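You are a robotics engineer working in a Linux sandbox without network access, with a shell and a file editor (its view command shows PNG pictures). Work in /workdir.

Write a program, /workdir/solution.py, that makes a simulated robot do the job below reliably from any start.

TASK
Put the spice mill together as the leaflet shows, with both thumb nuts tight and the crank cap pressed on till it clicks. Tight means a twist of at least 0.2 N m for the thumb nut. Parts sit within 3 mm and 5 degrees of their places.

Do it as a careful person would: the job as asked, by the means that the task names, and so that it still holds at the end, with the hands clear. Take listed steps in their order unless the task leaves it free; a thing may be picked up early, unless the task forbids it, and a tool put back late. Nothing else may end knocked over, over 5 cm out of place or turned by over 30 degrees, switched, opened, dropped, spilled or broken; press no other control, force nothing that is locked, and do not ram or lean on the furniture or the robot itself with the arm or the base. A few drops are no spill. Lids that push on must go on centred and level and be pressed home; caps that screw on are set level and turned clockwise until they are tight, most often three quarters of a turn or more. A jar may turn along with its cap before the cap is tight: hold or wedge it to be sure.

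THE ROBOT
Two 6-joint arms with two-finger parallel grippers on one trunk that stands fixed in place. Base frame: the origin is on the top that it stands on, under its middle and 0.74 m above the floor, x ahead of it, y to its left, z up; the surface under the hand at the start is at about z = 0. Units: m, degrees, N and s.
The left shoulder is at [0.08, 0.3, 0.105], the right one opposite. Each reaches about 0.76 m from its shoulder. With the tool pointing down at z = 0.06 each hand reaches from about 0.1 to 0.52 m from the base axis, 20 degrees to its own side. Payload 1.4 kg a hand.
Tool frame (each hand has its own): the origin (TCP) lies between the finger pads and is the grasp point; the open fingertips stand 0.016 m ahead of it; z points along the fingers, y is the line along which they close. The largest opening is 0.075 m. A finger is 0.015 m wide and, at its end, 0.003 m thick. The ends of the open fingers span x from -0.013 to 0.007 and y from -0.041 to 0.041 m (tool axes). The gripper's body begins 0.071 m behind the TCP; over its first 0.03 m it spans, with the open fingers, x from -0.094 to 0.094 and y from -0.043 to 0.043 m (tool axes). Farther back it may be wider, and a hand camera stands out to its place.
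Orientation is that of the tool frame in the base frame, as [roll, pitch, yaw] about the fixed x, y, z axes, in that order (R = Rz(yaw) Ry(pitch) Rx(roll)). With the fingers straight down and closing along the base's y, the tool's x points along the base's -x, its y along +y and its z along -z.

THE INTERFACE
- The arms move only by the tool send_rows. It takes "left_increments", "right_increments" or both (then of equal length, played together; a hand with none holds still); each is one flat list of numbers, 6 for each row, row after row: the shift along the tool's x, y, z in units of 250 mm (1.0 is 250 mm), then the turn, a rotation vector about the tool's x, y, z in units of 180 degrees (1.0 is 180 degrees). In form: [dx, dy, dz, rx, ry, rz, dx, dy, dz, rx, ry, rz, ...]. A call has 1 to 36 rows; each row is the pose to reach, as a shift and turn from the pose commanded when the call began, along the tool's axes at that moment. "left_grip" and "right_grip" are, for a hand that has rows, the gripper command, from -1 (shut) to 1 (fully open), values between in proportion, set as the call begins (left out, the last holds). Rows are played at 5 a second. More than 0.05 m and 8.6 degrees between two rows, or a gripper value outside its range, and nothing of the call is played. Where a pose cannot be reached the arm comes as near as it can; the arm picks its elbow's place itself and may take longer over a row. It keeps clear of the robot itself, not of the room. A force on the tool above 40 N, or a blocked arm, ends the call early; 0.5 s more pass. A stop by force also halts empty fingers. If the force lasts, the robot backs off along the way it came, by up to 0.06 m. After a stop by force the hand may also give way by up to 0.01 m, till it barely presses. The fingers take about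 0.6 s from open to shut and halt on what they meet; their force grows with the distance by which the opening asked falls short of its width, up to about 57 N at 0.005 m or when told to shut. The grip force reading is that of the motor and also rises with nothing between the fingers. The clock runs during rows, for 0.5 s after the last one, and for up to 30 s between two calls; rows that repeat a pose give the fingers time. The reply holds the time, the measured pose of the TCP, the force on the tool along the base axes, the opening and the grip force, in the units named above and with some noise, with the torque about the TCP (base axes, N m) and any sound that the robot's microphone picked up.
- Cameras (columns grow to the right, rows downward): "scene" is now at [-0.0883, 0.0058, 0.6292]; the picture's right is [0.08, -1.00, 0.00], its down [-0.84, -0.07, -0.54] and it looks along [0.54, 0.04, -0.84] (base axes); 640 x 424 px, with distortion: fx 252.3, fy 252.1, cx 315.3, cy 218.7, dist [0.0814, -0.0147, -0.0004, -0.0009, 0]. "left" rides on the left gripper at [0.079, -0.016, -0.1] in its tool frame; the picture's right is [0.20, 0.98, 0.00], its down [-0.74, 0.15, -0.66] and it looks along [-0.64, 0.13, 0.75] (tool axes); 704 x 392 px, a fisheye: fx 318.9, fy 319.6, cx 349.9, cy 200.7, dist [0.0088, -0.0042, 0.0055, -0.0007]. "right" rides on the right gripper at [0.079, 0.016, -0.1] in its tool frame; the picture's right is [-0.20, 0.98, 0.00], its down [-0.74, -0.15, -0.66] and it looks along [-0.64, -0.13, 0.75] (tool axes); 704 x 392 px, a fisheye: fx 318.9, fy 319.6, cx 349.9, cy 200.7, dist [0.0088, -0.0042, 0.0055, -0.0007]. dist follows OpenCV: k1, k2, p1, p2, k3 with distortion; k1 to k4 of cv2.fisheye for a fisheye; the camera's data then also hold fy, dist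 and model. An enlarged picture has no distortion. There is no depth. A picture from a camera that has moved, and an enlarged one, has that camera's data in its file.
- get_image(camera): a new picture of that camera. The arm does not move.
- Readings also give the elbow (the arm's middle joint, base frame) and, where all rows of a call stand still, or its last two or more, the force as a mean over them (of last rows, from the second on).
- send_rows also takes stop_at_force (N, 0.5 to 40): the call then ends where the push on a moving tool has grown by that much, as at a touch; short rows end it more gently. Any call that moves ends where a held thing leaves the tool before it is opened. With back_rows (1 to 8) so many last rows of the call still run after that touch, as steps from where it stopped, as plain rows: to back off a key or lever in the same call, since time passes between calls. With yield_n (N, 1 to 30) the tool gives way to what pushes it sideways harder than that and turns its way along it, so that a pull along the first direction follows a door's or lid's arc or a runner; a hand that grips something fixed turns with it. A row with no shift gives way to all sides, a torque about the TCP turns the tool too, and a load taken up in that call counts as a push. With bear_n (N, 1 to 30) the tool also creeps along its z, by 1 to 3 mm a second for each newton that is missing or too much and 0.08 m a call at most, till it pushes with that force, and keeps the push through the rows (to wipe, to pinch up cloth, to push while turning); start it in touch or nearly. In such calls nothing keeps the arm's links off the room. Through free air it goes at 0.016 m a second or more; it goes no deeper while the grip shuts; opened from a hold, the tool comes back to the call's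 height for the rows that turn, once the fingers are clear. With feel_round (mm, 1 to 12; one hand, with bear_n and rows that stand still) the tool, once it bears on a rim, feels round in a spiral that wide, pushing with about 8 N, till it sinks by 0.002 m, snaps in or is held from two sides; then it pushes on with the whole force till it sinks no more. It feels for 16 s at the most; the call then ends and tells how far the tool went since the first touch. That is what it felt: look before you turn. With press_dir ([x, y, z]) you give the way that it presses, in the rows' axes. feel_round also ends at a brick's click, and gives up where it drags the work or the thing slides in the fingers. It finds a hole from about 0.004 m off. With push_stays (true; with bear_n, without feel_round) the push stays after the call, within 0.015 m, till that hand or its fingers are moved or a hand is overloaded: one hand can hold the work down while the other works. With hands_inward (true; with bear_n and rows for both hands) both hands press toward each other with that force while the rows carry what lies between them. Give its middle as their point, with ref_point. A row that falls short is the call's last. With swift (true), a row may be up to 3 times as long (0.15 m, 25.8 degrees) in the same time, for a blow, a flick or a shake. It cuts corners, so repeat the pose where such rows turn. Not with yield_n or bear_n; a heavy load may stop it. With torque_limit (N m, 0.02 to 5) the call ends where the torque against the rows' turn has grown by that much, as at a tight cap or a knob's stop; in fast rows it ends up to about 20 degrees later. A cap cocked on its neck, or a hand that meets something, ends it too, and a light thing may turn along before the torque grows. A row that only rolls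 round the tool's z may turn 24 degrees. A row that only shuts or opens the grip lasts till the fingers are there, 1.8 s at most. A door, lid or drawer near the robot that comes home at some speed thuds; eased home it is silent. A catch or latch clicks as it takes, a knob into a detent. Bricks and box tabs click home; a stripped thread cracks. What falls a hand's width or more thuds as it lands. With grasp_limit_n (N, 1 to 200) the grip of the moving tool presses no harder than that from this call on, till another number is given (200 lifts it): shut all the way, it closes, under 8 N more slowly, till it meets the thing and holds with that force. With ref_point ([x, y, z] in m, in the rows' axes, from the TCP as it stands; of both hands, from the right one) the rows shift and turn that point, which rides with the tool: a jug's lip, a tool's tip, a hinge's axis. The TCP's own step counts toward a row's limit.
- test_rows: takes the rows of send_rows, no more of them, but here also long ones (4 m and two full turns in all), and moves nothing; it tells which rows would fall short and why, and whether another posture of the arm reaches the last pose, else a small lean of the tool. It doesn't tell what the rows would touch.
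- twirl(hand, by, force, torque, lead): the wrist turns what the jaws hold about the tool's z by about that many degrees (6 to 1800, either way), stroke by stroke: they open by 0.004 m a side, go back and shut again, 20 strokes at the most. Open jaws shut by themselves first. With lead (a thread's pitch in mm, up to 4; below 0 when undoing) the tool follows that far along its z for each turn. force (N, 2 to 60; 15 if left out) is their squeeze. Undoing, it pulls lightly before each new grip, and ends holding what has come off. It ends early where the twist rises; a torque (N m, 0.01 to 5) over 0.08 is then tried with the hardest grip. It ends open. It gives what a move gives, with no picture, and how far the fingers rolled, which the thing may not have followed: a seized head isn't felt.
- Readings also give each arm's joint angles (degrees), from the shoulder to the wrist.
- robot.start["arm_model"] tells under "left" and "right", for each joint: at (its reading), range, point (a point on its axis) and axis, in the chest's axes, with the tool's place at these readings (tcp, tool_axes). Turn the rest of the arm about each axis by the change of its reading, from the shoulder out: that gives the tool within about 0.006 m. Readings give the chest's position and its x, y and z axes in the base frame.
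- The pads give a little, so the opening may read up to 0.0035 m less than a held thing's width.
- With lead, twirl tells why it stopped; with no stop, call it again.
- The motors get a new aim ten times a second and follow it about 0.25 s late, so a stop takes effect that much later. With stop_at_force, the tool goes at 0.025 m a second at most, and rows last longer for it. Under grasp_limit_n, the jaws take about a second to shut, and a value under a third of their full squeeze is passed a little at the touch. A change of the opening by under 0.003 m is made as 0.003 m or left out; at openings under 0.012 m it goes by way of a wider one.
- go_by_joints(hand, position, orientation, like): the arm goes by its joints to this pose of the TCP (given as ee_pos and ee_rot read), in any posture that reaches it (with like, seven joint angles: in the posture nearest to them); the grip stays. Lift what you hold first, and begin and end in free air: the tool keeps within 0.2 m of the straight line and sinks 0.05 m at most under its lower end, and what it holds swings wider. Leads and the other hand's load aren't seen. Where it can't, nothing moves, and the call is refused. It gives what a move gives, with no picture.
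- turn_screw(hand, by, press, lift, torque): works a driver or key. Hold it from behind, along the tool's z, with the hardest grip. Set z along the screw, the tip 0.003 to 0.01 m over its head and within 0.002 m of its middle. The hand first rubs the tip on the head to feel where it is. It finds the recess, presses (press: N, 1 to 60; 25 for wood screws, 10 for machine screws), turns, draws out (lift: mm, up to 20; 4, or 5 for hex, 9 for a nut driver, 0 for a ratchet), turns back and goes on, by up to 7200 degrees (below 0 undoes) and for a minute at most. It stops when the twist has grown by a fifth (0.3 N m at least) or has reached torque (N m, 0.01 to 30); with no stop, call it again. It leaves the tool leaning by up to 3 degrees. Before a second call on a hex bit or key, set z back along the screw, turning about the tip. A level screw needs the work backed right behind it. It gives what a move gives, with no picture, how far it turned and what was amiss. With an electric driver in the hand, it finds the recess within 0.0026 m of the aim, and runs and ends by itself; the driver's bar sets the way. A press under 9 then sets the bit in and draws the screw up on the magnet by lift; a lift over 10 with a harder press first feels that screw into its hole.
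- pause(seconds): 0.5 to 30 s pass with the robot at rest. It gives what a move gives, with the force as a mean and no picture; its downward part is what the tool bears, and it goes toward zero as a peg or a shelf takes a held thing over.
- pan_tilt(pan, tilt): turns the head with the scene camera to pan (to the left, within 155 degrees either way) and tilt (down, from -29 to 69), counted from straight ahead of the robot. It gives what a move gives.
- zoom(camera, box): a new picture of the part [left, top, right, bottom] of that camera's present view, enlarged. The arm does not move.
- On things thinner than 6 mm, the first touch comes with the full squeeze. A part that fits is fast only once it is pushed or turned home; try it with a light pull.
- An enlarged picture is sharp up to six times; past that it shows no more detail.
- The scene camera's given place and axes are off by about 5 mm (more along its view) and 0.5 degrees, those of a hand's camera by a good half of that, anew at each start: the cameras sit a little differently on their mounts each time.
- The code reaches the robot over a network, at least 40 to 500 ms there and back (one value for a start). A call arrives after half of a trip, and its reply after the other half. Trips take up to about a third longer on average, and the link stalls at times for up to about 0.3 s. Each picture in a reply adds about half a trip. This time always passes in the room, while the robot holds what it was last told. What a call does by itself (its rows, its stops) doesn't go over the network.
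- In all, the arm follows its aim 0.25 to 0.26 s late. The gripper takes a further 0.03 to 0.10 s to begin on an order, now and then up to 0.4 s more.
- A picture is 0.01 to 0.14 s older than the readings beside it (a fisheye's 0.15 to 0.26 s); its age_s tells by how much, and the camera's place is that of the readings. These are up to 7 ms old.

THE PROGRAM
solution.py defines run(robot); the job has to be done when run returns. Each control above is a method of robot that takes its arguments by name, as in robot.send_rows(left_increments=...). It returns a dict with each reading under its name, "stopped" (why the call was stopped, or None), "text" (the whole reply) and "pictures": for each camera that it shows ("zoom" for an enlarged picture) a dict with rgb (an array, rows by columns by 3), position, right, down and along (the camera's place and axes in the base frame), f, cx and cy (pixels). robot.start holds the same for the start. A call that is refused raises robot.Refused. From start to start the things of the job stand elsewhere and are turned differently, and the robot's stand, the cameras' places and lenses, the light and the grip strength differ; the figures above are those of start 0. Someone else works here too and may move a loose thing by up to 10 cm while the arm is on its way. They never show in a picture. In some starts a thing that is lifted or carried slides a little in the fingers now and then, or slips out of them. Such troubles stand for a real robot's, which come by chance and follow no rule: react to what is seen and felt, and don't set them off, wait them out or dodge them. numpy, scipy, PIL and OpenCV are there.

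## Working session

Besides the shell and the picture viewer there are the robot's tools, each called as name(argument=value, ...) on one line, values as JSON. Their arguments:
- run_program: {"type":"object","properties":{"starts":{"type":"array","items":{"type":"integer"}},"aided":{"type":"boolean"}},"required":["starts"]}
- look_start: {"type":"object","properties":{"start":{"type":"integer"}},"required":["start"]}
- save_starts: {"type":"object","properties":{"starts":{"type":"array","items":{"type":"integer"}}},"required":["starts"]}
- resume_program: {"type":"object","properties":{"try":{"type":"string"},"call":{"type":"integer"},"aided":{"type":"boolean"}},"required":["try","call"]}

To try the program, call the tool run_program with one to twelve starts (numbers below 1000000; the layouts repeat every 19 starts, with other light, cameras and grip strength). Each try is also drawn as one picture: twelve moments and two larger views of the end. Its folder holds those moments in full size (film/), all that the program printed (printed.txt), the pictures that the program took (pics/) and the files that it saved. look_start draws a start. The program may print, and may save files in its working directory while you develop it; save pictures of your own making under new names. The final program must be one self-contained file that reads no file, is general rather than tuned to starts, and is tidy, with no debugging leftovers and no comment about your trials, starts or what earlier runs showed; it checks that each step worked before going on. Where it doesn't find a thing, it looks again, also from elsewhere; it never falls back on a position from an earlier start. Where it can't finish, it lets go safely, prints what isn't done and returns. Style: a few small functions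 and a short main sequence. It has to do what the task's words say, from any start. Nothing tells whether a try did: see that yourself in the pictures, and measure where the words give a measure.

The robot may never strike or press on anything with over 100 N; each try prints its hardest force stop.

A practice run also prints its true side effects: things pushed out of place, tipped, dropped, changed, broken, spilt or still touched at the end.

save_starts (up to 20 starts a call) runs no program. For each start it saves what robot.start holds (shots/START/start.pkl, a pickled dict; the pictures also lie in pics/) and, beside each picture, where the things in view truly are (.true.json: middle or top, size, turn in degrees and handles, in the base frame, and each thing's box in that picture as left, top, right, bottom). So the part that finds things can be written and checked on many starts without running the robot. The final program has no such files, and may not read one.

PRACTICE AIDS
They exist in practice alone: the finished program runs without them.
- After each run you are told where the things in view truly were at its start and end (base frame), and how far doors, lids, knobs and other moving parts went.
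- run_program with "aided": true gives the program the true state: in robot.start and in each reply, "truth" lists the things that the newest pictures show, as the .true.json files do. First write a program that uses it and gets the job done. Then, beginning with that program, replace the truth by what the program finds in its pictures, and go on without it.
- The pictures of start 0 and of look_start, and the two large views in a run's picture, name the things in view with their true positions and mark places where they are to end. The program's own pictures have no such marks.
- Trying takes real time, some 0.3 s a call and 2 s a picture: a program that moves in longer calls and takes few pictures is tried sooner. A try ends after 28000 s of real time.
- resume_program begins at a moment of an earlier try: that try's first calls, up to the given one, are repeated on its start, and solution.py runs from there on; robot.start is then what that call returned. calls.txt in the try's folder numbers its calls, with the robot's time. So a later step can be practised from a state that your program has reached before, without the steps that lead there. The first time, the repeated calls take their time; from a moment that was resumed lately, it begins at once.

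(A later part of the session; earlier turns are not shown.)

```bash
cd /workdir; sed -n 561,1140p tmp/final.py
```

```text
def open_table(view, known):
    """The cells of the table that show in the view beside the known shapes."""
    cells = view.inside(view.pixels(TABLE)) & (unit(TABLE - view.eye) @ view.T[:3, 2] > 0.5)
    for shape, T in (*known, *view.blinds):
        cells &= ~cover(shape, T, view.eye, 3)
    return cells


def over_table(view, image):
    """What an image taken from the view shows in front of each cell of the table."""
    return cv2.remap(image, view.pixels(TABLE).astype(np.float32), None, cv2.INTER_LINEAR)


def tints(view, cells, shiny):
    """Which of these cells look warm (wood, brass) and which dark (steel) against the bare table; shiny steel shows by its shade."""
    tone = np.log(over_table(view, view.rgb) + 8.0)
    tone -= np.median(tone[cells], axis=0)
    light = np.where(cells, tone.mean(2), 0).astype(np.float32)
    light -= cv2.morphologyEx(light, cv2.MORPH_CLOSE, np.ones((41, 41)))
    dark = cv2.morphologyEx(np.uint8(light < -0.28), cv2.MORPH_CLOSE, np.ones((7, 7))) > 0 if shiny else light < -0.5
    return cells & (tone[..., 0] - tone[..., 2] > 0.4), cells & dark


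def largest_patch(mask):
    count, labels, stats, _ = cv2.connectedComponentsWithStats(cv2.morphologyEx(mask.astype(np.uint8), cv2.MORPH_OPEN, np.ones((3, 3))))
    return labels == 1 + stats[1:, 4].argmax() if count > 1 and stats[1:, 4].max() >= 16 else None


def best_stand(view, shape, poses, reach, others=(), doubt=(5, 5, 0, 0, 0, 5)):
    """The pose on the table, within reach (mm) of one of these, in which a shape fits best, and how well it does."""
    starts = view.search(shape, poses, reach, others, flat=True)[:5]
    return max((view.fit(shape, T, T, doubt, level(T, shape.middle), others) for T in starts), key=lambda found: found[1])


def on_ray(point, eye, z):
    """The place at a height on the line from a point to the eye."""
    return point + (eye - point) * (z - point[2]) / (eye[2] - point[2])


def rests(thing, fallen):
    """The poses, over the origin, in which a thing stays on the table."""
    attitudes = [np.eye(4)] * (thing.shape is not SPINDLE) + [fall.turned(0) for fall in thing.falls if fallen]
    return [thing.shape.grounded(R) for R in attitudes]


def best_rest(view, thing, stands, spot, reach, others):
    """How a thing that is seen against a spot fits best, when turned and slid from one of these poses over the origin."""
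    shape, fallen, fits = thing.shape, thing.lost_at is not None, []
    for T in stands:
        place = on_ray(spot, view.eye, apply(T, shape.middle)[2]) * (1, 1, 0)
        turns = np.arange(0, 360 / (thing.turns if abs(T[2, 2]) > 0.99 else 1), 15 if shape.small else 7.5)
        fits.append(best_stand(view, shape, [pose(place, z=turn) @ T for turn in turns], reach, others, (5, 5, 3 * fallen, 2 * fallen, 2 * fallen, 5)))
    return max(fits, key=lambda fit: view.merit(shape, fit, others), default=(None, 0))


def propped(view, shape, found, others):
    """A fit, or if it is poor, a clearly better one with the shape leaning on something."""
    T, share = found
    wide = view.askew(shape, found, T, (8, 8, 8, 14, 14, 8), level(T, shape.middle), others) if share > 0.3 else found
    return wide if share < 0.5 or lean(inv(T) @ wide[0]) > 8 else found


def recognise(view, things, patch, known, cells, warm, dark):
    """Which of the things makes a patch on the table, and its pose."""
    spot, options = TABLE[patch].mean(0), [(0, None, None)]
    for thing in things:
        shape, fallen = thing.shape, thing.lost_at is not None
        if not 0.3 < cover(shape, pose(spot) @ shape.grounded(np.eye(4)), view.eye).sum() / patch.sum() < 7 + 8 * fallen:
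            continue
        found = best_rest(view, thing, rests(thing, fallen), spot, 0.6 * shape.radius / MM + 10 + 15 * fallen, known)
        T, share = propped(view, shape, found, known) if fallen and not shape.small else found
        if share > 0.55:
            covered = cover(shape, T, view.eye)
            shown, explained = (covered & cells).sum(), (covered & patch).sum() / patch.sum()
            filled = (covered & (warm if thing.warm else warm | dark)).sum() / max(shown, 1)
            enough = (0.2, 0.8 - share) if fallen else (0.35 if share > 0.76 else 1.45 - share, 0.45)
            if shown > min(400, (1.1 - share) * covered.sum()) and explained > enough[0] and filled > enough[1]:
                options.append((view.merit(shape, (T, share), known) + explained / 2, thing, T))
    return max(options, key=lambda option: option[0])[1:]


# ---------------------------------------------------------------- an arm

class Arm:
    """An arm with its fingers and camera. Poses and joint angles are the true ones, as far as they are known."""

    def __init__(self, robot, name):
        self.robot, self.name, self.side = robot, name, 1 if name == "left" else -1
        self.usual_offset, self.offset, self.slack, self.motors = np.zeros((4, 6))
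        self.part, self.hold, self.width, self.asked = None, None, 0, 75
        self.resting, self.sounds, self.mishaps = False, "", []
        self.lag = np.array([[-0.4, -1.65, -1.15, -1.3, -1.0, -0.95], [0.4, 1.3, 0.9, 1.2, 1.0, 1.0]])
        self.read(robot.start)
        self.sent, self.sure = self.reading, False
        self.mount = self.given_mount = inv(self.reading) @ camera_pose(robot.start["pictures"][name])
        self.lens = View(robot.start["pictures"][name], self.mount)

    def read(self, reply):
        self.sounds += reply.get("heard") or ""
        self.reading = pose(reply[self.name + "_ee_pos"], *reply[self.name + "_ee_rot"])
        self.opening = reply[self.name + "_grip_width"] / MM
        self.force, self.torque = np.array(reply[self.name + "_wrist_force"]), np.array(reply[self.name + "_wrist_torque"])
        motors = np.delete(reply[self.name + "_joint angles"], 2)
        self.slack, self.motors = np.clip(self.slack - (motors - self.motors), -BACKLASH, BACKLASH), motors
        self.stopped = reply.get("stopped") or next((key for key in reply if "out of reach" in key), None)
        if self.stopped:
            self.sent, self.sure = self.reading, False

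    @property
    def q(self):
        return inverse(self.side, self.reading) + self.offset + self.slack

    @property
    def T(self):
        return forward(self.side, self.q)

    @property
    def aim(self):
        return inverse(self.side, self.sent) + self.offset

    def jump(self, q):
        """Goes by the robot's own joint move, after which the commanded pose is known for sure."""
        T = forward(self.side, q - self.offset)
        reply = self.robot.go_by_joints(hand=self.name, position=T[:3, 3].tolist(), like=np.insert(q, 2, 0).tolist(),
                                        orientation=Rotation.from_matrix(T[:3, :3]).as_euler("xyz", degrees=True).tolist())
        self.sent, self.sure = T, True
        self.read(reply)

    def play(self, aims, opening=None, **options):
        """Leads the joints through these aims, in rows as long as allowed."""
        last, rows, pace = self.aim - self.offset, [], 2.8 if options.get("swift") else 1
        for aim in np.clip(np.array(aims) - self.offset, LOW + 0.5, HIGH - 0.5):
            fifths = [forward(self.side, q) for q in np.linspace(last, aim, 6)]
            rates = np.array([apart(a, b, (0, 0, 0)) for a, b in zip(fifths, fifths[1:])]) * 5
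            count = int(max(norm(rates[:, :3], axis=1).max() / 40, norm(rates[:, 3:], axis=1).max() / 8, abs(aim - last).max() / 9) / pace) + 1
            rows += [forward(self.side, q) for q in np.linspace(last, aim, count + 1)[1:]]
            last = aim
        if opening is not None:
            self.asked = min(opening, 75)
            options[self.name + "_grip"] = float(self.asked / 37.5 - 1)
        for k in range(0, len(rows), 36):
            steps = [untwist(inv(self.sent) @ T) / np.repeat([0.25, np.pi], 3) for T in rows[k:k + 36]]
            reply = self.robot.send_rows(**{self.name + "_increments": np.ravel(steps).tolist()}, **options)
            self.sent = rows[k:k + 36][-1]
            self.read(reply)
            if self.stopped:
                raise Trouble(f"the {self.name} arm was stopped ({self.stopped})")
        if abs(last - inverse(self.side, self.reading)).max() > 15:
            self.sent, self.sure = self.sent if self.sure else self.reading, False
            raise Trouble(f"the {self.name} arm is held up")

    def lead(self, change):
        """How far ahead of the joints to aim so that they make this change against their friction."""
        way = np.clip(change / 0.15, -1, 1)
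        return self.lag.mean(0) + way * ((self.lag[1] - self.lag[0]) / 2 + BACKLASH) - (1 - abs(way)) * self.slack

    def travel(self, waypoints, **options):
        """Moves through joint waypoints, pausing at each so that no corner is cut, and comes to rest."""
        points = [self.q, *waypoints]
        aims = [b + self.lead(b - a) for a, b in zip(points, points[1:]) if abs(b - a).max() > 0.1 for _ in range(2)]
        self.play(aims + 2 * (aims[-1:] or [self.aim]), **options)

    def adapt(self, before, way):
        """Learns by how much the joints that have just moved stay behind their aims."""
        for j in np.flatnonzero((self.motors - before) * way > 0.15):
            row = int(way[j] > 0)
            self.lag[row, j] += 0.4 * (self.aim[j] - self.offset[j] - self.motors[j] - self.lag[row, j])

    def follow(self, poses, **options):
        """Moves the tool through these poses, one a row."""
        path, before = np.array([inverse(self.side, T) for T in (self.T, *poses)]), self.motors
        leads = self.lead(np.diff(path, axis=0))
        self.play([path[0] + 0.7 * leads[0], *(path[1:] + leads), *[path[-1] + leads[-1]] * 2], **options)
        if norm(self.T[:3, 3] - poses[-1][:3, 3]) < min(5 * MM, 0.4 * norm((poses[-1] - forward(self.side, path[0]))[:3, 3])):
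            self.adapt(before, np.sign(path[-1] - path[-2]) * (abs(path[-1] - path[-2]) > 0.15))

    def glide(self, T, step=8, **options):
        """Moves the tool along a straight line, by about step mm a row."""
        change = untwist(inv(self.T) @ T)
        count = int(max(norm(change[:3]) / MM, 2 * np.degrees(norm(change[3:]))) / step) + 1
        self.follow([self.T @ twist(change * (k + 1) / count) for k in range(count)], **options)

    def best_nudge(self, T, point, within):
        """The change of as few joints as will do to bring the tool to a pose."""
        error, rates = apart(self.T, T, point) / within, jacobian(self.side, self.q, point) / np.array(within)[:, None]
        changes = [np.linalg.solve(used.T @ used + 0.1 * np.eye(6), used.T @ error) for used in rates * SUBSETS[:, None]]
        return min(changes, key=lambda d: ((error - rates @ d) ** 2).sum() + ((rates * (d != 0) * JITTER) ** 2).sum())

    def settle(self, T, point=(0, 0, 0), within=(1, 1, 1, 1, 1, 1), tries=6):
        """Nudges the joints until a point of the tool is at its place within so many mm and degrees."""
        extra = np.zeros(6)
        for _ in range(tries):
            if (abs(apart(self.T, T, point)) < within).all():
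                break
            change, before = self.best_nudge(T, point, within), self.motors
            way = np.sign(change)
            aim = self.q + change + self.lead(way) + way * extra
            self.play([(self.aim + aim) / 2, aim, aim])
            extra = np.where((self.motors - before) * way > 0.15, 0, extra + 0.15 * abs(way))
            self.adapt(before, way)

    def dip(self, depth, point):
        """Lowers a point of the tool (mm) by the shoulder alone, which keeps it to a known line."""
        way = np.sign(depth) * np.eye(6)[1]
        goal = self.q[1] - depth / jacobian(self.side, self.q, point)[2, 1]
        for extra in (0, 0.3, 0.6, 0.9):
            change = (goal - self.q[1]) * abs(way)
            if change @ way < 0.15:
                break
            aim = self.q + change + self.lead(way) + extra * way
            self.play([(self.aim + aim) / 2, aim, aim])

    def press(self, force, point, shake=0.0):
        """Pushes a point of the tool with a force (N), shaking the joints loose by so many degrees if asked."""
        torques = np.degrees(jacobian(self.side, self.q, point)[:3].T * MM) @ force
        aim = self.q + self.lag.mean(0) + torques / STIFFNESS
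        swing = np.sign(shake) * (self.lag[1] - self.lag[0]) / 2 + shake * np.array([0.3, 0, 0, 1, 1, 2])
        shakes = [aim + swing * np.cos(phase + np.array([0, 0, 0, 1.6, 0, 0.8])) * (1, 0, 0, 1, 1, 1) for phase in np.arange(16) * np.pi / 4]
        self.play([(self.aim + aim) / 2, aim, *(shakes if shake else [aim] * 2), aim])

    def relax(self):
        """Takes the strain off the joints."""
        self.play([self.q + self.lead(np.zeros(6))] * 2)

    def grip(self, opening, **options):
        self.play([self.aim] * 2, opening=opening, **options)

    def holds(self):
        return self.part is not None and abs(self.opening - self.width + 1.5) < min(5, 0.45 * self.width)

    def cloud(self):
        points = hand_cloud(self.side, int(np.ceil(self.opening / 5)) * 5)
        return np.vstack([points, apply(self.hold, self.part.shape.cloud)]) if self.part else points

    def look(self, at=None, radius=0.0):
        """A picture from the hand; enlarged round a place, if one is given."""
        if at is None:
            picture = self.robot.get_image(camera=self.name)["pictures"][self.name]
        else:
            square = self.lens.box_round(apply(inv(self.T), at), radius, border=90)
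            picture = self.robot.zoom(camera=self.name, box=square)["pictures"]["zoom"]
        self.reading = camera_pose(picture) @ inv(self.given_mount)
        return View(picture, self.T @ self.mount, [(fingers(round(self.opening)), self.T), (palm(self.side, round(self.opening)), self.T)])

    def wake(self):
        """Lifts the hand out of the scene camera's way and checks its own camera."""
        self.play([[self.q[0], 0, 88, 75, 90, 0]], opening=75)
        self.travel([REST])
        self.jump(REST)
        self.align_camera()
        self.resting = True

    def align_camera(self):
        """Finds the camera's true place on the hand from where it sees the fingertips."""
        view, tips = self.look(self.T[:3, 3], 0.052), fingers(round(self.opening, 1))
        view.blinds = []
        T, share = view.locate(tips, self.T, (3, 3, 3, 0.1, 0.1, 0.4), self.T)
        self.mount = inv(T) @ self.T @ self.mount
        self.lens.T, self.lens.eye = self.mount, self.mount[:3, 3]

    def learn(self, seen, known):
        """Corrects the joint angles from a thing that was seen at one pose and is known to be at another."""
        self.offset = self.offset + inverse(self.side, known @ inv(seen) @ self.T) - self.q


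JITTER = np.array([0.1, 0.2, 0.25, 0.18, 0.1, 0.1])
BACKLASH = np.array([0.17, 0, 0, 0, 0.15, 0.12])
SUBSETS = np.array(list(itertools.product((0, 1), repeat=6)))[1:]
STIFFNESS = np.radians([80, 80, 80, 10, 10, 10])
< truncated lines 270-297 >
...turn pose(np.array([x, y, z]) * MM) @ T


def joint_room(arm, T):
    """How far (degrees) the joints are from their limits at a tool pose."""
    q = inverse(arm.side, T) - arm.offset
    return min((q - LOW).min(), (HIGH - q).min(), (155 - q[2]) / 2, (q[2] - 32) / 2)


def ease(arm, room, poses, opening):
    """How well the tool poses suit the arm: above 0 they can be done, and 10 is ample. Postures of a mishap count less."""
    joints = min(joint_room(arm, T) for T in poses) - 2
    if joints < -5:
        return 1.5 * joints
    postures = [inverse(arm.side, T) for T in poses]
    gap = min(room.clearance(q, hand_cloud(arm.side, opening)) for q in postures)
    return min(10, 1.5 * joints, gap - 3) - sum(5 * np.exp(-(norm(postures[0] - q) / 30) ** 2) for q in arm.mishaps)


def taking_ease(arm, room, shape, T, tool, width):
    """The ease of taking a shape at T by eye, or of putting it there, with this tool pose on it."""
    at, over = T @ tool, standoff(shape, T, tool, 15)
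    score = ease(arm, room, [at, moved(at, z=25), over], min(75, width + 20))
    if score > -12:
        score -= np.clip(4 - room.room.gap(np.eye(4), np.linspace(apply(over, arm.lens.eye), at[:3, 3], 20)), 0, 8)
    return score


def fitting_ease(arm, room, T, tool, width, entry):
    """The ease of bringing a held part to T from its entry."""
    return ease(arm, room, [moved(T @ tool, *shift) for shift in ((0, 0, 0), entry, np.add(entry, (0, 0, 8)))], min(75, width + 10))


def ease_table(arm, room, grip, part, T, entry=None):
    """The ease of taking an upright part at T, or of fitting it there from the entry, for each tilt and heading."""
    table = np.full((len(TILTS), len(ALL_ROUND)), -99.0)
    for (i, tilt), heading in itertools.product(enumerate(TILTS), grip.headings if entry is None else ALL_ROUND):
        tool = grip.tool(heading, tilt)
        score = taking_ease(arm, room, part.shape, T, tool, grip.width) if entry is None else fitting_ease(arm, room, T, tool, grip.width, entry)
        table[i, heading // 15] = score - 0.12 * tilt - 0.01 * abs(inverse(arm.side, T @ tool)[5])
    return table


def both(a, b):
    """The ease of doing two things: mainly that of the harder one."""
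    return min(a, b) + 0.1 * min(abs(a - b), 10)


@dataclasses.dataclass
class Plan:
    """How a part is taken, and the pose to which it is brought."""
    ease: float
    arm: Arm = None
    width: float = 0
    tool: np.ndarray = None
    T: np.ndarray = None
    start: np.ndarray = None      # of a fallen part's poses that come to the same, the one that is meant

    def __lt__(self, other):
        return self.ease < other.ease


def pair_up(part, arm, grip, taking, leaving, T):
    """The best plan for bringing a part to T, or to a turned pose in which it is the same."""
    score, tilt, heading, turn = max((both(taking[i, heading // 15], leaving[i, (heading + turn) // 15 % 24]), tilt, heading, turn)
                                     for i, tilt in enumerate(TILTS) for heading in grip.headings for turn in range(0, 360, 360 // part.turns))
    return Plan(score, arm, grip.width, grip.tool(heading, tilt), T @ pose(z=turn))


def vantages(arm, room, point, tilts=(0, 20, 40)):
    """Tool poses, well clear of everything, from which the hand's camera has the point in view."""
    poses = []
    for yaw, tilt, distance in itertools.product(ALL_ROUND[::2], tilts, (0.21, 0.29)):
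        R = hand_down((0, 0, 0), yaw, tilt)
        T = pose(point - apply(R, arm.lens.eye + distance * unit(np.array([-0.42, 0.1 * arm.side, 0.9])))) @ R
        if joint_room(arm, T) > 6 and room.clearance(inverse(arm.side, T), hand_cloud(arm.side, 75)) > 40:
            poses.append(T)
    return poses


def raised(arm, q):
    """The posture q, and others above it that the arm can take."""
    bent = [q - (0, shoulder, elbow, 0, 0, 0) for shoulder, elbow in ((8, 0), (16, 0), (28, 0), (0, 20), (15, 20), (20, 45))]
    upright = [inverse(arm.side, moved(forward(arm.side, q), z=z)) for z in (60, 120)]

    def sound(p):
        wrist = pose(z=arm.side * p[0])[:2, :2] @ ((forward(arm.side, p) @ inv(WRIST_TO_TOOL))[:2, 3] - (0.06, 0.3 * arm.side))
        return wrist[0] > 0.07 and (p - arm.offset > LOW + 3).all() and (p - arm.offset < HIGH - 3).all()
    return [q] + [p for p in bent + upright if sound(p)]


def route(arm, room, goal):
    """Joint waypoints to the goal that keep clear of the room; the hand rises as far as that takes."""
    cloud, start = arm.cloud(), arm.q
    ends = [(np.minimum(0.7 * gaps, gaps), q) for q in (start, goal) for gaps in [room.gaps(q, cloud)]]

    @functools.cache
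    def margin(a, b):
        path = np.linspace(a, b, int(abs(np.subtract(b, a)).max() / 2.5) + 2)
        needs = np.min([gaps + 2.5 * abs(path - q).max(1, keepdims=True) for gaps, q in ends], axis=0).clip(None, 25)
        return min((room.gaps(q, cloud) - need).min() for q, need in zip(path, needs))
    ways = [np.array([start, up, over, goal]) for up in raised(arm, start) for over in raised(arm, goal)]
    ways.sort(key=lambda way: abs(np.diff(way, axis=0)).max(1).sum() + abs(way[1] - start).max() + abs(way[2] - goal).max())
    best = (-np.inf, None)
    for way in ways:
        legs = list(map(tuple, way))
        least = min(margin(*legs[:2]), margin(*legs[2:]))
        least = min(least, margin(*legs[1:3])) if least > best[0] else least
        if least > best[0]:
            best = least, way[1:]
        if least >= 0:
            break
    return best[1]


# ---------------------------------------------------------------- the bench: what stands where

class Bench:
    def __init__(self, robot):
        self.robot, self.arms = robot, [Arm(robot, "left"), Arm(robot, "right")]
        self.parts = new_parts()
        self.drawer, self.ring, self.spindle, self.hopper, *self.nuts, self.crank, self.cap = self.parts
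        self.mill, self.block, self.leaflet = Thing("mill", MILL), Thing("block", BLOCK, 4), Thing("leaflet", LEAFLET)
        self.overview, self.earlier, self.scene_fix = None, None, np.eye(4)

    def things(self, *but):
        held = [arm.part for arm in self.arms]
        return [t for t in (self.mill, self.block, self.leaflet, *self.parts) if t.T is not None and t not in (*but, *held)]

    def room(self, arm, *but):
        walls = [(np.eye(4), TOP)] + [(self.mill.T, WALL)] * (self.mill.T is not None)
        return Space(arm, walls + [piece for thing in self.things(*but) for piece in solid(thing)])

    def blinds(self, thing, view, *but):
        """The shapes that may hide the thing in a view."""
        line = np.linspace(view.eye, apply(thing.T, thing.shape.middle), 30)
        shapes = [(t.shape, t.T) for t in self.things(thing, self.leaflet, *but)]
        shapes += [(arm.part.shape, arm.T @ arm.hold) for arm in self.arms if arm.part not in (None, thing)]
        return [(shape, T) for shape, T in shapes if norm(line - apply(T, shape.middle), axis=1).min() < shape.radius + thing.shape.radius + 0.01]

    def lose(self, thing):
        """Forgets a thing's pose, but for its place as a lead for the search."""
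        thing.lost_at, thing.T = apply(thing.T, thing.shape.middle) * (1, 1, 0), None

    def go(self, arm, T, **options):
        """Moves an arm round the things to a tool pose."""
        self.rest(*[other for other in self.arms if other is not arm or not arm.sure])
        arm.offset, arm.resting = arm.usual_offset, False
        arm.travel(route(arm, self.room(arm), inverse(arm.side, T)), **options)

    def rest(self, *arms):
        for arm in arms:
            if not arm.resting:
                arm.offset = arm.usual_offset
                arm.travel(route(arm, self.room(arm), REST))
            if not arm.sure:
                arm.jump(REST)
            arm.resting = True

    def scene(self, at=None, radius=0.0):
        """A picture from the scene camera; enlarged round a place, if one is given."""
        if at is None:
            picture = self.robot.get_image(camera="scene")["pictures"]["scene"]
            self.overview = View(picture, self.scene_fix @ camera_pose(picture))
            return self.overview
        picture = self.robot.zoom(camera="scene", box=self.overview.box_round(at, radius))["pictures"]["zoom"]
        return View(picture, self.scene_fix @ camera_pose(picture))

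    def find_mill(self):
        poses = [pose((0.32, y, 0), z=turn) for y in (-0.2, 0, 0.2) for turn in range(-66, 67, 6)]
        for pan in (0, -25, 25):
            self.robot.pan_tilt(pan=pan, tilt=58)
            T, share = best_stand(self.scene(), MILL, poses, 120)
            if share > 0.55:
                self.mill.T = self.scene(apply(T, MILL.middle), 0.14).locate(MILL, T, (5, 5, 0, 0, 0, 2))[0]
                self.earlier = self.overview.rgb
                return
        raise Trouble("the mill is not to be seen")

    def scan(self, look):
        """Finds the missing things among the patches that stand out in a camera's view; gives the places of the others."""
        wide, unknown = None, []
        passed = (abs(apply(inv(self.mill.T), TABLE)[..., :2] + (0.045, 0)) > (0.405, 0.57)).any(-1)
        self.look_in_block(look)
        for _ in range(16):
            missing = {t.shape: t for t in (self.block, *self.parts[::-1]) if t.T is None}
            if not missing:
                break
            wide = wide or look()
            known = [(t.shape, t.T) for t in self.things()] + [(ROBOT, np.eye(4))]
            cells = open_table(wide, known)
            warm, dark = tints(wide, cells, SPINDLE in missing and self.spindle.lost_at is not None) if cells.any() else (cells, cells)
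            patch = largest_patch((warm | dark) & ~passed)
            if patch is None:
                break
            close = look(TABLE[patch].mean(0), 0.04 + 1.5 * CELL * patch.sum() ** 0.5)
            thing, T = recognise(close, missing.values(), patch, known, cells, warm, dark)
            if thing is None:
                passed |= patch
                unknown.append(TABLE[patch].mean(0))
                continue
            thing.T = T
            if thing is self.block:
                self.look_in_block(look)
        return unknown

    def look_in_block(self, look):
        """Looks for the spindle, if that is missing, where it stands at first."""
        if self.spindle.T is None and self.block.T is not None:
            self.spindle.T = T = moved(self.block.T, z=8)
            view = look(apply(T, SPINDLE.middle), 0.07)
            share = view.locate(SPINDLE, T, (1.5, 1.5, 1, 1, 1, 1), others=self.blinds(self.spindle, view))[1]
            lead = T[:3, 3] if self.spindle.lost_at is None else self.spindle.lost_at
            self.spindle.T, self.spindle.lost_at = (T, None) if share > 0.5 else (None, lead)

    def find_leaflet(self):
        poses = [self.mill.T @ pose((0.17, y, 0), z=turn) for y in (-0.3, -0.1, 0.1, 0.3) for turn in range(-21, 22, 3)]
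        T, share = best_stand(self.scene(), LEAFLET, poses, 130, [(MILL, self.mill.T)], (10, 10, 3, 0.5, 0.5, 3))
        self.leaflet.T = T if share > 0.42 else None

    def on_mill(self, thing):
        return (thing in self.parts and thing.T is not None and thing.shape.heights(thing.T).min() > thing.seat[2, 3] / 2 - MM
                and abs(apply(inv(self.mill.T) @ thing.T, thing.shape.middle)[:2]).max() < 0.1)

    def survey(self):
        """Looks over the table with the scene camera, and finds anew all that is no longer where it was."""
        self.rest(*self.arms)
        view = self.scene()
        for thing in self.things(self.mill, self.leaflet, self.spindle):
            if thing.fitted or self.on_mill(thing):
                continue
            others = self.blinds(thing, view)
            shown = len(view.edges(thing.shape, thing.T, others)[0]) / (1 + len(view.edges(thing.shape, thing.T)[0]))
            share = view.fit(thing.shape, thing.T, thing.T, (4, 4, 0, 0, 0, 2), level(thing.T), others, slack=5)[1]
            if shown > 0.5 and share < 0.55:
                self.lose(thing)
        if self.block.T is None and self.spindle in self.things() and lean(self.spindle.T) < 20 and not self.on_mill(self.spindle):
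            self.spindle.T = None
        if self.spindle.T is None or self.block.T is None:
            self.block.T = self.block.lost_at = None
        return self.scan(self.scene)

    def hidden(self, points, eye):
        """How many of the points the things hide from the eye."""
        return np.any([t.shape.hides(apply(inv(t.T), points), apply(inv(t.T), eye)) for t in self.things()], axis=0).sum()

    def peer(self, point, axis=(0, 0, 1)):
        """Brings a hand over a place on the table, for a steep and free view that leans along an axis; gives that arm."""
        def cost(arm, T):
            ray = apply(T, arm.lens.eye) - point
            steep, along = min(unit(ray)[2], 0.9), min(abs(unit(ray) @ axis), 0.42)
            return self.hidden(point + lathe((25, 15), (10, 15), sides=12), point + ray) + 30 * norm(ray) - 14 * steep - 10 * along
        options = [(arm, T) for arm in self.arms for T in vantages(arm, self.room(arm), point, (-15, 0, 15, 30))]
        arm, T = min(options, key=lambda option: cost(*option), default=(None, None))
        if arm:
            self.go(arm, T, opening=75)
        return arm

    def inspect(self, part, stands):
        """Looks from close by at how a part lies, of the ways given; forgets its pose if it is not there."""
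        middle = apply(part.T, part.shape.middle)
        arm = self.peer(middle, part.T[:3, 2])
        if arm:
            view = arm.look(middle, part.shape.radius + 22 * MM)
            others = self.blinds(part, view)
            T, share = propped(view, part.shape, best_rest(view, part, stands, middle, 22, others), others)
            gap = part.shape.heights(T).min() / MM
            part.T = moved(T, z=-gap * (gap < 20)) if share > 0.56 else None
        if part.T is not None:
            part.lost_at = None

    def inspect_finds(self):
        for part in self.parts:
            if part.T is not None and part.lost_at is not None:
                self.inspect(part, rests(part, True))

    def search_mill(self, part):
        """Looks for a lost part that lies on the mill or is caught over its seat: where the mill has changed, and behind the hopper."""
        view, shape, topped = self.overview, part.shape, self.hopper.fitted
        change = abs(np.log(over_table(view, view.rgb) + 20.0) - np.log(over_table(view, self.earlier) + 20.0)).max(2)
        patch = largest_patch((change > 0.25) & cover(TOWER, self.mill.T, view.eye))
        spots = ([] if patch is None else [TABLE[patch].mean(0)]) + [apply(self.mill.T, (0, 0, 0.14))] * topped
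        lying = [[moved(T, z=z) for T in rests(part, True)] for z in (73.2, 121.3)[:1 + topped]]
        caught = [moved(shape.grounded(R), z=part.seat[2, 3] / MM + part.entry[2] / 4) for R in (np.eye(4), pose(x=40), pose(y=40))]
```

```bash
cd /workdir; sed -n 1141,1530p tmp/final.py
```

```text
        for spot, stands in itertools.product(spots, (*lying, caught)):
            if part.T is None:
                place = on_ray(spot, view.eye, apply(stands[0], shape.middle)[2])
                part.T = pose(place * (1, 1, 0)) @ stands[0]
                self.inspect(part, stands)

    def missing(self):
        return [part for part in self.parts if part.T is None]

    def update(self):
        """Brings all poses up to date. The hands look for parts that the scene camera misses, and at those that may have fallen."""
        leads = self.survey()[:3]
        self.inspect_finds()
        for part in self.missing():
            if part.lost_at is not None:
                leads.insert(0, part.lost_at)
                self.search_mill(part)
        around = [(0.13, 0), (0.12, 0.16), (0.12, -0.16), (-0.16, 0), (0, 0.3), (0, -0.3), (-0.1, 0.42), (-0.1, -0.42)]
        for point in (*leads, *[apply(self.mill.T, (x, y, 0)) for x, y in around]):
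            arm = self.missing() and self.peer(point)
            if arm:
                self.scan(arm.look)
                self.inspect_finds()
        if not self.missing():
            self.earlier = self.overview.rgb

    def sight(self, arm, doubt=(2, 2, 2, 0.6, 0.6, 0.6)):
        """Finds where the hand truly is from its view of the mill, with the hopper on it once that is fast."""
        rough, before, arm.offset = doubt[0] > 5, arm.offset, arm.usual_offset
        shape, but = (TOWER, (self.hopper, self.spindle)) if self.nuts[1].fitted else (MILL, ())
        view = arm.look() if rough else arm.look(apply(self.mill.T, (0, 0, 0.075)), 0.11)
        T, share = view.locate(shape, self.mill.T, doubt, arm.T, self.blinds(self.mill, view, *but), *((100, 6) if rough else ()))
        if share > 0.55:
            arm.learn(T, self.mill.T)
        else:
            arm.offset = before
        return share > 0.55

    def sample_views(self, arm):
        """Looks at the mill from postures far apart; gives their joint readings and the mill's pose in the tool frame."""
        poses, samples, tried = vantages(arm, self.room(arm), apply(self.mill.T, (0, 0, 0.06))), [], []
        while poses and len(samples) < 4 and len(tried) < 8:
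            others = tried or [np.array([0, 0, 200, 0, 90, 0])]
            poses.sort(key=lambda T: min(norm((inverse(arm.side, T) - q) * (1, 2, 2, 1, 1, 0.5)) for q in others))
            self.go(arm, poses.pop(), opening=75)
            tried.append(arm.q)
            if self.sight(arm, (14, 14, 8, 4, 4, 4)):
                arm.usual_offset = arm.offset
                if self.sight(arm):
                    samples.append((arm.q - arm.offset, inv(arm.T) @ self.mill.T))
        if len(samples) < 2:
            raise Trouble(f"the {arm.name} hand does not see the mill")
        return samples

    def calibrate(self):
        """Finds the errors of the joint readings, and by how much the scene camera misplaces things."""
        def misfit(x):
            mill = moved(self.mill.T, *x[12:14]) @ pose(z=x[14])
            errors = [apart(mill, forward(arm.side, q + offset) @ seen, (0, 0, 0.06)) / (1, 1, 1, 0.4, 0.4, 0.4)
                      for arm, offset, views in zip(self.arms, (x[:6], x[6:12]), samples) for q, seen in views]
            return np.r_[np.ravel(errors), x / np.r_[(1, 0.6, 0.6, 3, 3, 3) * 2, 12, 12, 1]]
        samples = [self.sample_views(arm) for arm in self.arms]
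        x = least_squares(misfit, np.zeros(15), loss="soft_l1", f_scale=2).x
        self.arms[0].usual_offset, self.arms[1].usual_offset = x[:6], x[6:12]
        self.scene_fix = moved(self.mill.T, *x[12:14]) @ pose(z=x[14]) @ inv(self.mill.T)
        for thing in self.things():
            thing.T = self.scene_fix @ thing.T

    def spot(self, arm, part, doubt, leaning=False):
        """Finds a part anew from the hand, near where it is thought to be; if asked, also leaning on something."""
        view = arm.look(apply(part.T, part.shape.middle), part.shape.radius + 2 * doubt[0] * MM)
        others = self.blinds(part, view)
        found = view.locate(part.shape, part.T, doubt, others=others)
        if leaning and found[1] < 0.5:
            found = propped(view, part.shape, found, others)
        T, share = view.twisted(part.shape, found, others) if part.turns < 6 else found
        if share > 0.5:
            part.T = T
        return share > 0.5


# ---------------------------------------------------------------- handling parts

DOWN = np.array([0, 0, -1.0])
PECKS = [(0, 0), (1.1, 0), (-1.1, 0), (0, 0.9), (0, -0.9), (2.2, 0), (-2.2, 0), (0, 0), (3.3, 0), (-3.3, 0)]


def measure_hold(bench, arm):
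    """Measures how the part sits in the fingers; tells whether that was plain to see."""
    part, grasp = arm.part, arm.T @ pose((0, 0, 0.01))
    part.T = arm.T @ arm.hold
    if not arm.holds():
        raise Trouble(f"the {part.name} is not in the fingers")
    view = arm.look(apply(part.T, part.shape.middle), part.shape.radius + 8 * MM)
    others = bench.blinds(part, view)
    found = view.locate(part.shape, part.T, (1.5, 0.5, 1.5, 0.7, 1.5, 0.7), grasp, others)
    found = view.askew(part.shape, found, part.T, (5, 0.7, 5, 3, 12, 8), grasp, others)
    T, share = view.twisted(part.shape, found, others) if part.turns < 6 else found
    if share > 0.45:
        arm.hold = inv(arm.T) @ T
    return share > 0.45


def check_hold(bench, arm):
    before = arm.hold
    if not measure_hold(bench, arm) or norm(apart(before, arm.hold, (0, 0, 0))[3:]) > 10:
        raise Trouble(f"the {arm.part.name} sits askew in the fingers")


def way_out(bench, arm):
    """The shift (mm) that frees the held part from the table, or from the mill if it is there."""
    part = arm.part
    part.T = arm.T @ arm.hold
    off = (inv(bench.mill.T) @ part.T - part.seat)[:3, 3] / MM
    if part is bench.drawer and -55 < off[0] < 60 and abs(off[1]) < 15 and part.T[2, 3] < 0.02:
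        return bench.mill.T[:3, :3] @ (-58 - off[0], 0, 0)
    return 0, 0, max(0, part.entry[2] + 6 - off[2]) if bench.on_mill(part) else 25


def reach_round(bench, part, plan):
    """Brings the open fingers round a part, by eye."""
    arm = plan.arm

    def over(height):
        return standoff(part.shape, part.T, plan.tool, height)
    bench.go(arm, over(30), opening=plan.width + 20)
    if not bench.spot(arm, part, (10, 10, 5, 1, 1, 4), leaning=not part.shape.small):
        bench.lose(part)
        raise Trouble(f"the {part.name} is not where it was")
    arm.glide(over(5))
    bench.spot(arm, part, (2, 2, 2, 0.7, 0.7, 1))
    arm.settle(over(5), (0, 0, 0.01), (2, 2, 3, 2, 2, 2), tries=3)
    arm.glide(part.T @ plan.tool, step=4)
    arm.settle(part.T @ plan.tool, (0, 0, 0.01), (5, 5, 5, 4, 4, 4), tries=2)
    if norm(apart(arm.T, part.T @ plan.tool, (0, 0, 0))[:3]) > 8:
        raise Trouble(f"the fingers do not get round the {part.name}")


def take(bench, part, plan):
    arm = plan.arm
    reach_round(bench, part, plan)
    arm.settle(part.T @ plan.tool, (0, 0, 0.01), (1, 1, 1, 1.2, 1.2, 1.5))
    arm.grip(0, grasp_limit_n=200)
    arm.part, arm.hold, arm.width = part, inv(arm.T) @ part.T, plan.width
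    arm.hold[1, 3] -= (arm.hold @ plan.tool @ PADS)[1, 3]
    arm.glide(moved(arm.T, *way_out(bench, arm)), step=5)
    check_hold(bench, arm)


def let_go(arm):
    """Takes the strain off, opens the fingers if they are shut on something, and backs away."""
    if arm.asked < max(1, arm.opening - 1.5):
        arm.relax()
        arm.grip(arm.opening + 15)
    arm.glide(arm.T @ pose((0, 0, -35 * MM)))


def release(arm):
    part, arm.part = arm.part, None
    part.T = arm.T @ arm.hold
    let_go(arm)


def set_down(bench, arm, T):
    bench.go(arm, moved(T, z=25) @ inv(arm.hold))
    measure_hold(bench, arm)
    arm.glide(moved(T, z=-4) @ inv(arm.hold), step=4)
    part = arm.part
    release(arm)
    if lean(T) > 1:
        bench.lose(part)
    else:
        part.T = pose((*part.T[:2, 3], T[2, 3]), z=heading(part.T))


def free_places(bench, part):
    """Places on the table, between the arms, with room for the part in any turn."""
    others = Room([piece for thing in bench.things(part) for piece in solid(thing)] + [(np.eye(4), c) for c in ROBOT.pieces]
                  + ([] if bench.drawer.fitted or part is bench.drawer else [(bench.mill.T, DRAWER_LANE)]))
    disc = lathe(*[(r, 5) for r in np.linspace(0, part.shape.radius / MM - 2, 5)], sides=24)
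    places = [(others.gap(pose((x, y, 0)), disc), (x, y, 0)) for x in np.arange(0.13, 0.46, 0.03) for y in np.arange(-0.39, 0.4, 0.03)
              if (abs(apply(inv(bench.mill.T), (x, y, 0))[:2] + (0.03, 0)) < (0.27, 0.48)).all()]
    chosen = []
    for gap, place in sorted(places, key=lambda p: 60 * abs(p[1][1]) - min(p[0], 40)):
        if gap > 10 and len(chosen) < 12 and all(norm(np.subtract(place, other)) > 0.065 for other in chosen):
            chosen.append(place)
    return chosen


def spread(places, shape, R, turns=1):
    """Poses in which a shape in the attitude R stands at these places, turned every way."""
    return [pose(place, z=turn) @ shape.grounded(R) for place in places for turn in range(0, 360 // turns, 30)]


def put_back(bench, arm):
    """Puts the held part down where that is easiest, upright if it can be."""
    part = arm.part
    arm.glide(moved(arm.T, *way_out(bench, arm)), step=5)
    room, places = bench.room(arm), free_places(bench, part)
    poses = [T for R in rests(part, True) for T in spread(places, part.shape, R)]
    if part is bench.spindle and bench.block.T is not None:
        poses += part.alike(moved(bench.block.T, z=8))
    set_down(bench, arm, max(poses, key=lambda T: ease(arm, room, [T @ inv(arm.hold)], min(75, arm.width + 14)) - 10 * (lean(T) > 1)))


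def free_hands(bench):
    """After a mishap: puts back a part that is still held, forgets the place of one that is lost, and lets go of all else."""
    for arm in bench.arms:
        part = arm.part
        if arm.holds():
            put_back(bench, arm)
        elif part:
            part.T, arm.part = arm.T @ arm.hold, None
            bench.lose(part)
            let_go(arm)
        elif not (arm.sure or arm.resting):
            let_go(arm)


def fitting_tables(bench, part):
    """The ease tables at the part's seat, for each arm and grip."""
    ignored = [p for p in bench.parts if part is bench.drawer and in_lane(bench, p)]
    seat, entry = bench.mill.T @ part.seat, bench.mill.T[:3, :3] @ part.entry
    return {(arm, grip): grey_opening(ease_table(arm, bench.room(arm, part, *ignored), grip, part, seat, entry), (1, part.swing // 15 + 1), mode="wrap")
            for arm in bench.arms for grip in part.grips if grip.fits}


def in_lane(bench, part):
    return part.T is not None and Room([(bench.mill.T, DRAWER_LANE)]).gap(part.T, part.shape.cloud) < 0


def plan_fit(bench, part, T, rooms, fitting):
    """The best plan for taking the part from T straight to its seat."""
    return max(pair_up(part, arm, grip, ease_table(arm, rooms[arm], grip, part, T), table, bench.mill.T @ part.seat)
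               for (arm, grip), table in fitting.items())


def best_reach(bench, part, grip, T, entry=None):
    """The arm and the hand's turn with which a grip on a part at T is easiest."""
    tables = [ease_table(arm, bench.room(arm, part), grip, part, T, entry) for arm in bench.arms]
    k, i, j = np.unravel_index(np.argmax(tables), np.shape(tables))
    return Plan(np.max(tables), bench.arms[k], grip.width, grip.tool(ALL_ROUND[j], TILTS[i]), T)


def plan_relay(bench, part, rooms, fitting):
    """The best plan for moving the part to a place on the table from which it can be fitted."""
    takings = {(arm, grip): ease_table(arm, room, grip, part, part.T) for arm, room in rooms.items() for grip in part.grips}
    best = Plan(-np.inf)
    for T in spread(free_places(bench, part), part.shape, np.eye(4), part.turns):
        onward = plan_fit(bench, part, T, rooms, fitting).ease
        for (arm, grip), taking in takings.items():
            if min(onward, taking.max()) + 0.7 > best.ease:
                plan = pair_up(part, arm, grip, taking, ease_table(arm, rooms[arm], grip, part, T), T)
                best = max(best, dataclasses.replace(plan, ease=both(plan.ease, onward)))
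    return best


def lies(part):
    """How nearly (a cosine) a part lies in each way in which it can, for each of its poses that come to the same."""
    return [(-T[2, :3] @ unit(np.array(fall.down)), fall, T) for fall in part.falls for T in part.alike(part.T)]


def plan_turn(bench, part):
    """The best plan for turning a fallen part nearer to upright, or else for moving it to where that can be done.

    The spindle, which does not stand on the table, is turned straight to its seat."""
    best, fall, _ = max(lies(part), key=lambda lie: lie[0])
    starts = [T for match, other, T in lies(part) if other is fall and match > best - 0.01]
    rooms, places = {arm: bench.room(arm, part) for arm in bench.arms}, free_places(bench, part)

    @functools.cache
    def ending(arm, way, tilt):
        tool = fall.tool(way, tilt)
        if part is bench.spindle:
            ends = [(fitting_ease(arm, rooms[arm], T, tool, fall.width, part.entry), T) for T in part.alike(bench.mill.T @ part.seat)]
        else:
            short = np.clip(fall.angle - tilt - 36, 0, fall.play)
            ends = [(taking_ease(arm, rooms[arm], part.shape, T, tool, fall.width) - 0.1 * short, T)
                    for T in spread(places, part.shape, fall.turned(fall.angle - short))]
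        return max(ends, key=lambda end: end[0])

    def takings(poses, tilts):
        for arm, way, tilt in itertools.product(bench.arms, (1, -1), tilts):
            score, k = max((taking_ease(arm, rooms[arm], part.shape, T, fall.tool(way, tilt), fall.width), k) for k, T in enumerate(poses))
            if score > -8:
                yield score, (arm, way, tilt), poses[k]

    def turning(poses):
        plans = [Plan(both(score, ending(*hand)[0]), hand[0], fall.width, fall.tool(*hand[1:]), ending(*hand)[1], T)
                 for score, hand, T in takings(poses, range(int(fall.angle) - 66, 55, 6))]
        return max(plans, default=Plan(-np.inf))
    plan = turning(starts)
    if plan.ease < 0:
        moves = list(takings(starts, range(-40, 41, 20)))
        for T in spread(places, part.shape, fall.turned(0)):
            for score, (arm, way, tilt), start in moves:
                score = min(score, taking_ease(arm, rooms[arm], part.shape, T, fall.tool(way, tilt), fall.width))
                if score - 2 > plan.ease:
                    plan = max(plan, Plan(min(score, turning([T]).ease) - 2, arm, fall.width, fall.tool(way, tilt), T, start))
    return plan


def plan_move(bench, part, aside):
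    """The best plan for the part's next move, and whether that leads to its seat."""
    if max(lie[0] for lie in lies(part)) > part.T[2, 2]:
        plan = plan_turn(bench, part)
        part.T = part.T if plan.start is None else plan.start
        return plan, part is bench.spindle and plan.ease > -8 and lean(plan.T) < 20
    rooms, fitting = {arm: bench.room(arm, part) for arm in bench.arms}, fitting_tables(bench, part)
    direct = Plan(-np.inf) if aside else plan_fit(bench, part, part.T, rooms, fitting)
    relay = Plan(-np.inf) if direct.ease > 0 or part is bench.spindle else plan_relay(bench, part, rooms, fitting)
    return (direct, True) if direct.ease + 2 > relay.ease else (relay, False)


def fetch(bench, part, aside=False):
    """Takes the part with a hand that can fit it, after moving or turning it on the table if need be; or just moves it aside."""
    for _ in range(8):
        if part.T is None:
            raise Trouble(f"the {part.name} is not to be found")
        plan, to_seat = plan_move(bench, part, aside)
        if plan.ease < -8:
            break
        take(bench, part, plan)
        if not to_seat:
            set_down(bench, plan.arm, plan.T)
        if part.lost_at is not None:
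            bench.update()
        if to_seat or aside:
            return plan.arm, plan.T
    raise Trouble(f"no hand can take the {part.name}")


def align(bench, arm, T, within=(0.4, 0.4, 1, 0.8, 0.8, 1), point=(0, 0, 0), rounds=4):
    """Brings a point of the held part to its place in a pose near the mill, by eye."""
    check_hold(bench, arm)
    for _ in range(rounds):
        bench.sight(arm)
        at = apply(arm.hold, point)
        error = apart(arm.T, T @ inv(arm.hold), at)
        if (abs(error) < np.multiply(within, 1.3)).all():
            break
        if abs(error).max() > 4:
            arm.glide(T @ inv(arm.hold), step=4)
        arm.settle(T @ inv(arm.hold), at, within)


def advance(arm, T, way, stride=6):
    """Moves the held part along a way to a pose, in short strides; tells how far (mm) from there it is held up."""
    def left():
        return (T - arm.T @ arm.hold)[:3, 3] @ way / MM
    stalls = 0
    while left() > 1.2 and stalls < 3:
        before, step = left(), min(left(), stride)
        arm.glide(moved(T, *(way * (step - before))) @ inv(arm.hold), step=3)
        if before - left() < 0.5 * step and left() > 1.2:
            arm.press(way * (4 + 2 * stalls), arm.hold[:3, 3], shake=0.5)
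            T = pose((arm.T @ arm.hold - T)[:3, 3] + way * left() * MM) @ T
            stalls += 1 if before - left() > 1.5 else 2
    return left()


def height(arm, seat):
    return (arm.T @ arm.hold - seat)[2, 3] / MM


def lower(bench, arm, seat, touch, goal, within=(0.5, 0.5, 1, 0.8, 0.8, 3), point=(0, 0, 0)):
    """Lowers the held part past the height (mm over its seat) where it can catch, trying a little aside if it does."""
    at = apply(arm.hold, point)
    if arm.part.turns == 24:
        seat = pose(seat[:3, 3], z=heading(arm.T @ arm.hold))
    for peck in PECKS:
        target = moved(seat, *(pose(z=heading(arm.T))[:2, :2] @ peck))
        slant = jacobian(arm.side, inverse(arm.side, moved(target, z=touch) @ inv(arm.hold)), at)[:3, 1]
        align(bench, arm, moved(target, *(3 * slant / slant[2] + (0, 0, touch))), within, point)
        arm.dip(height(arm, seat) - touch + 4, at)
        if height(arm, seat) > touch - 2.5:
            arm.press(DOWN * 3, at, shake=0.5)
        if height(arm, seat) < touch - 2.5 and advance(arm, moved(target, z=goal), DOWN) < 4:
            return
        if height(arm, seat) < touch - 5:
            arm.glide(moved(target, z=touch) @ inv(arm.hold), step=3)
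        arm.dip(height(arm, seat) - touch - 3, at)
    raise Trouble(f"the {arm.part.name} does not go in")


def confirm(bench, arm, part, seat, play=1.5):
    """Checks by eye that a part sits on its seat, in which it may have so many degrees of play."""
    part.T = seat
    bench.sight(arm)
    seen = bench.spot(arm, part, (1, 1, 3, play, play, play) if part.entry[2] else (3, 1, 1, 1, 1, 1))
```

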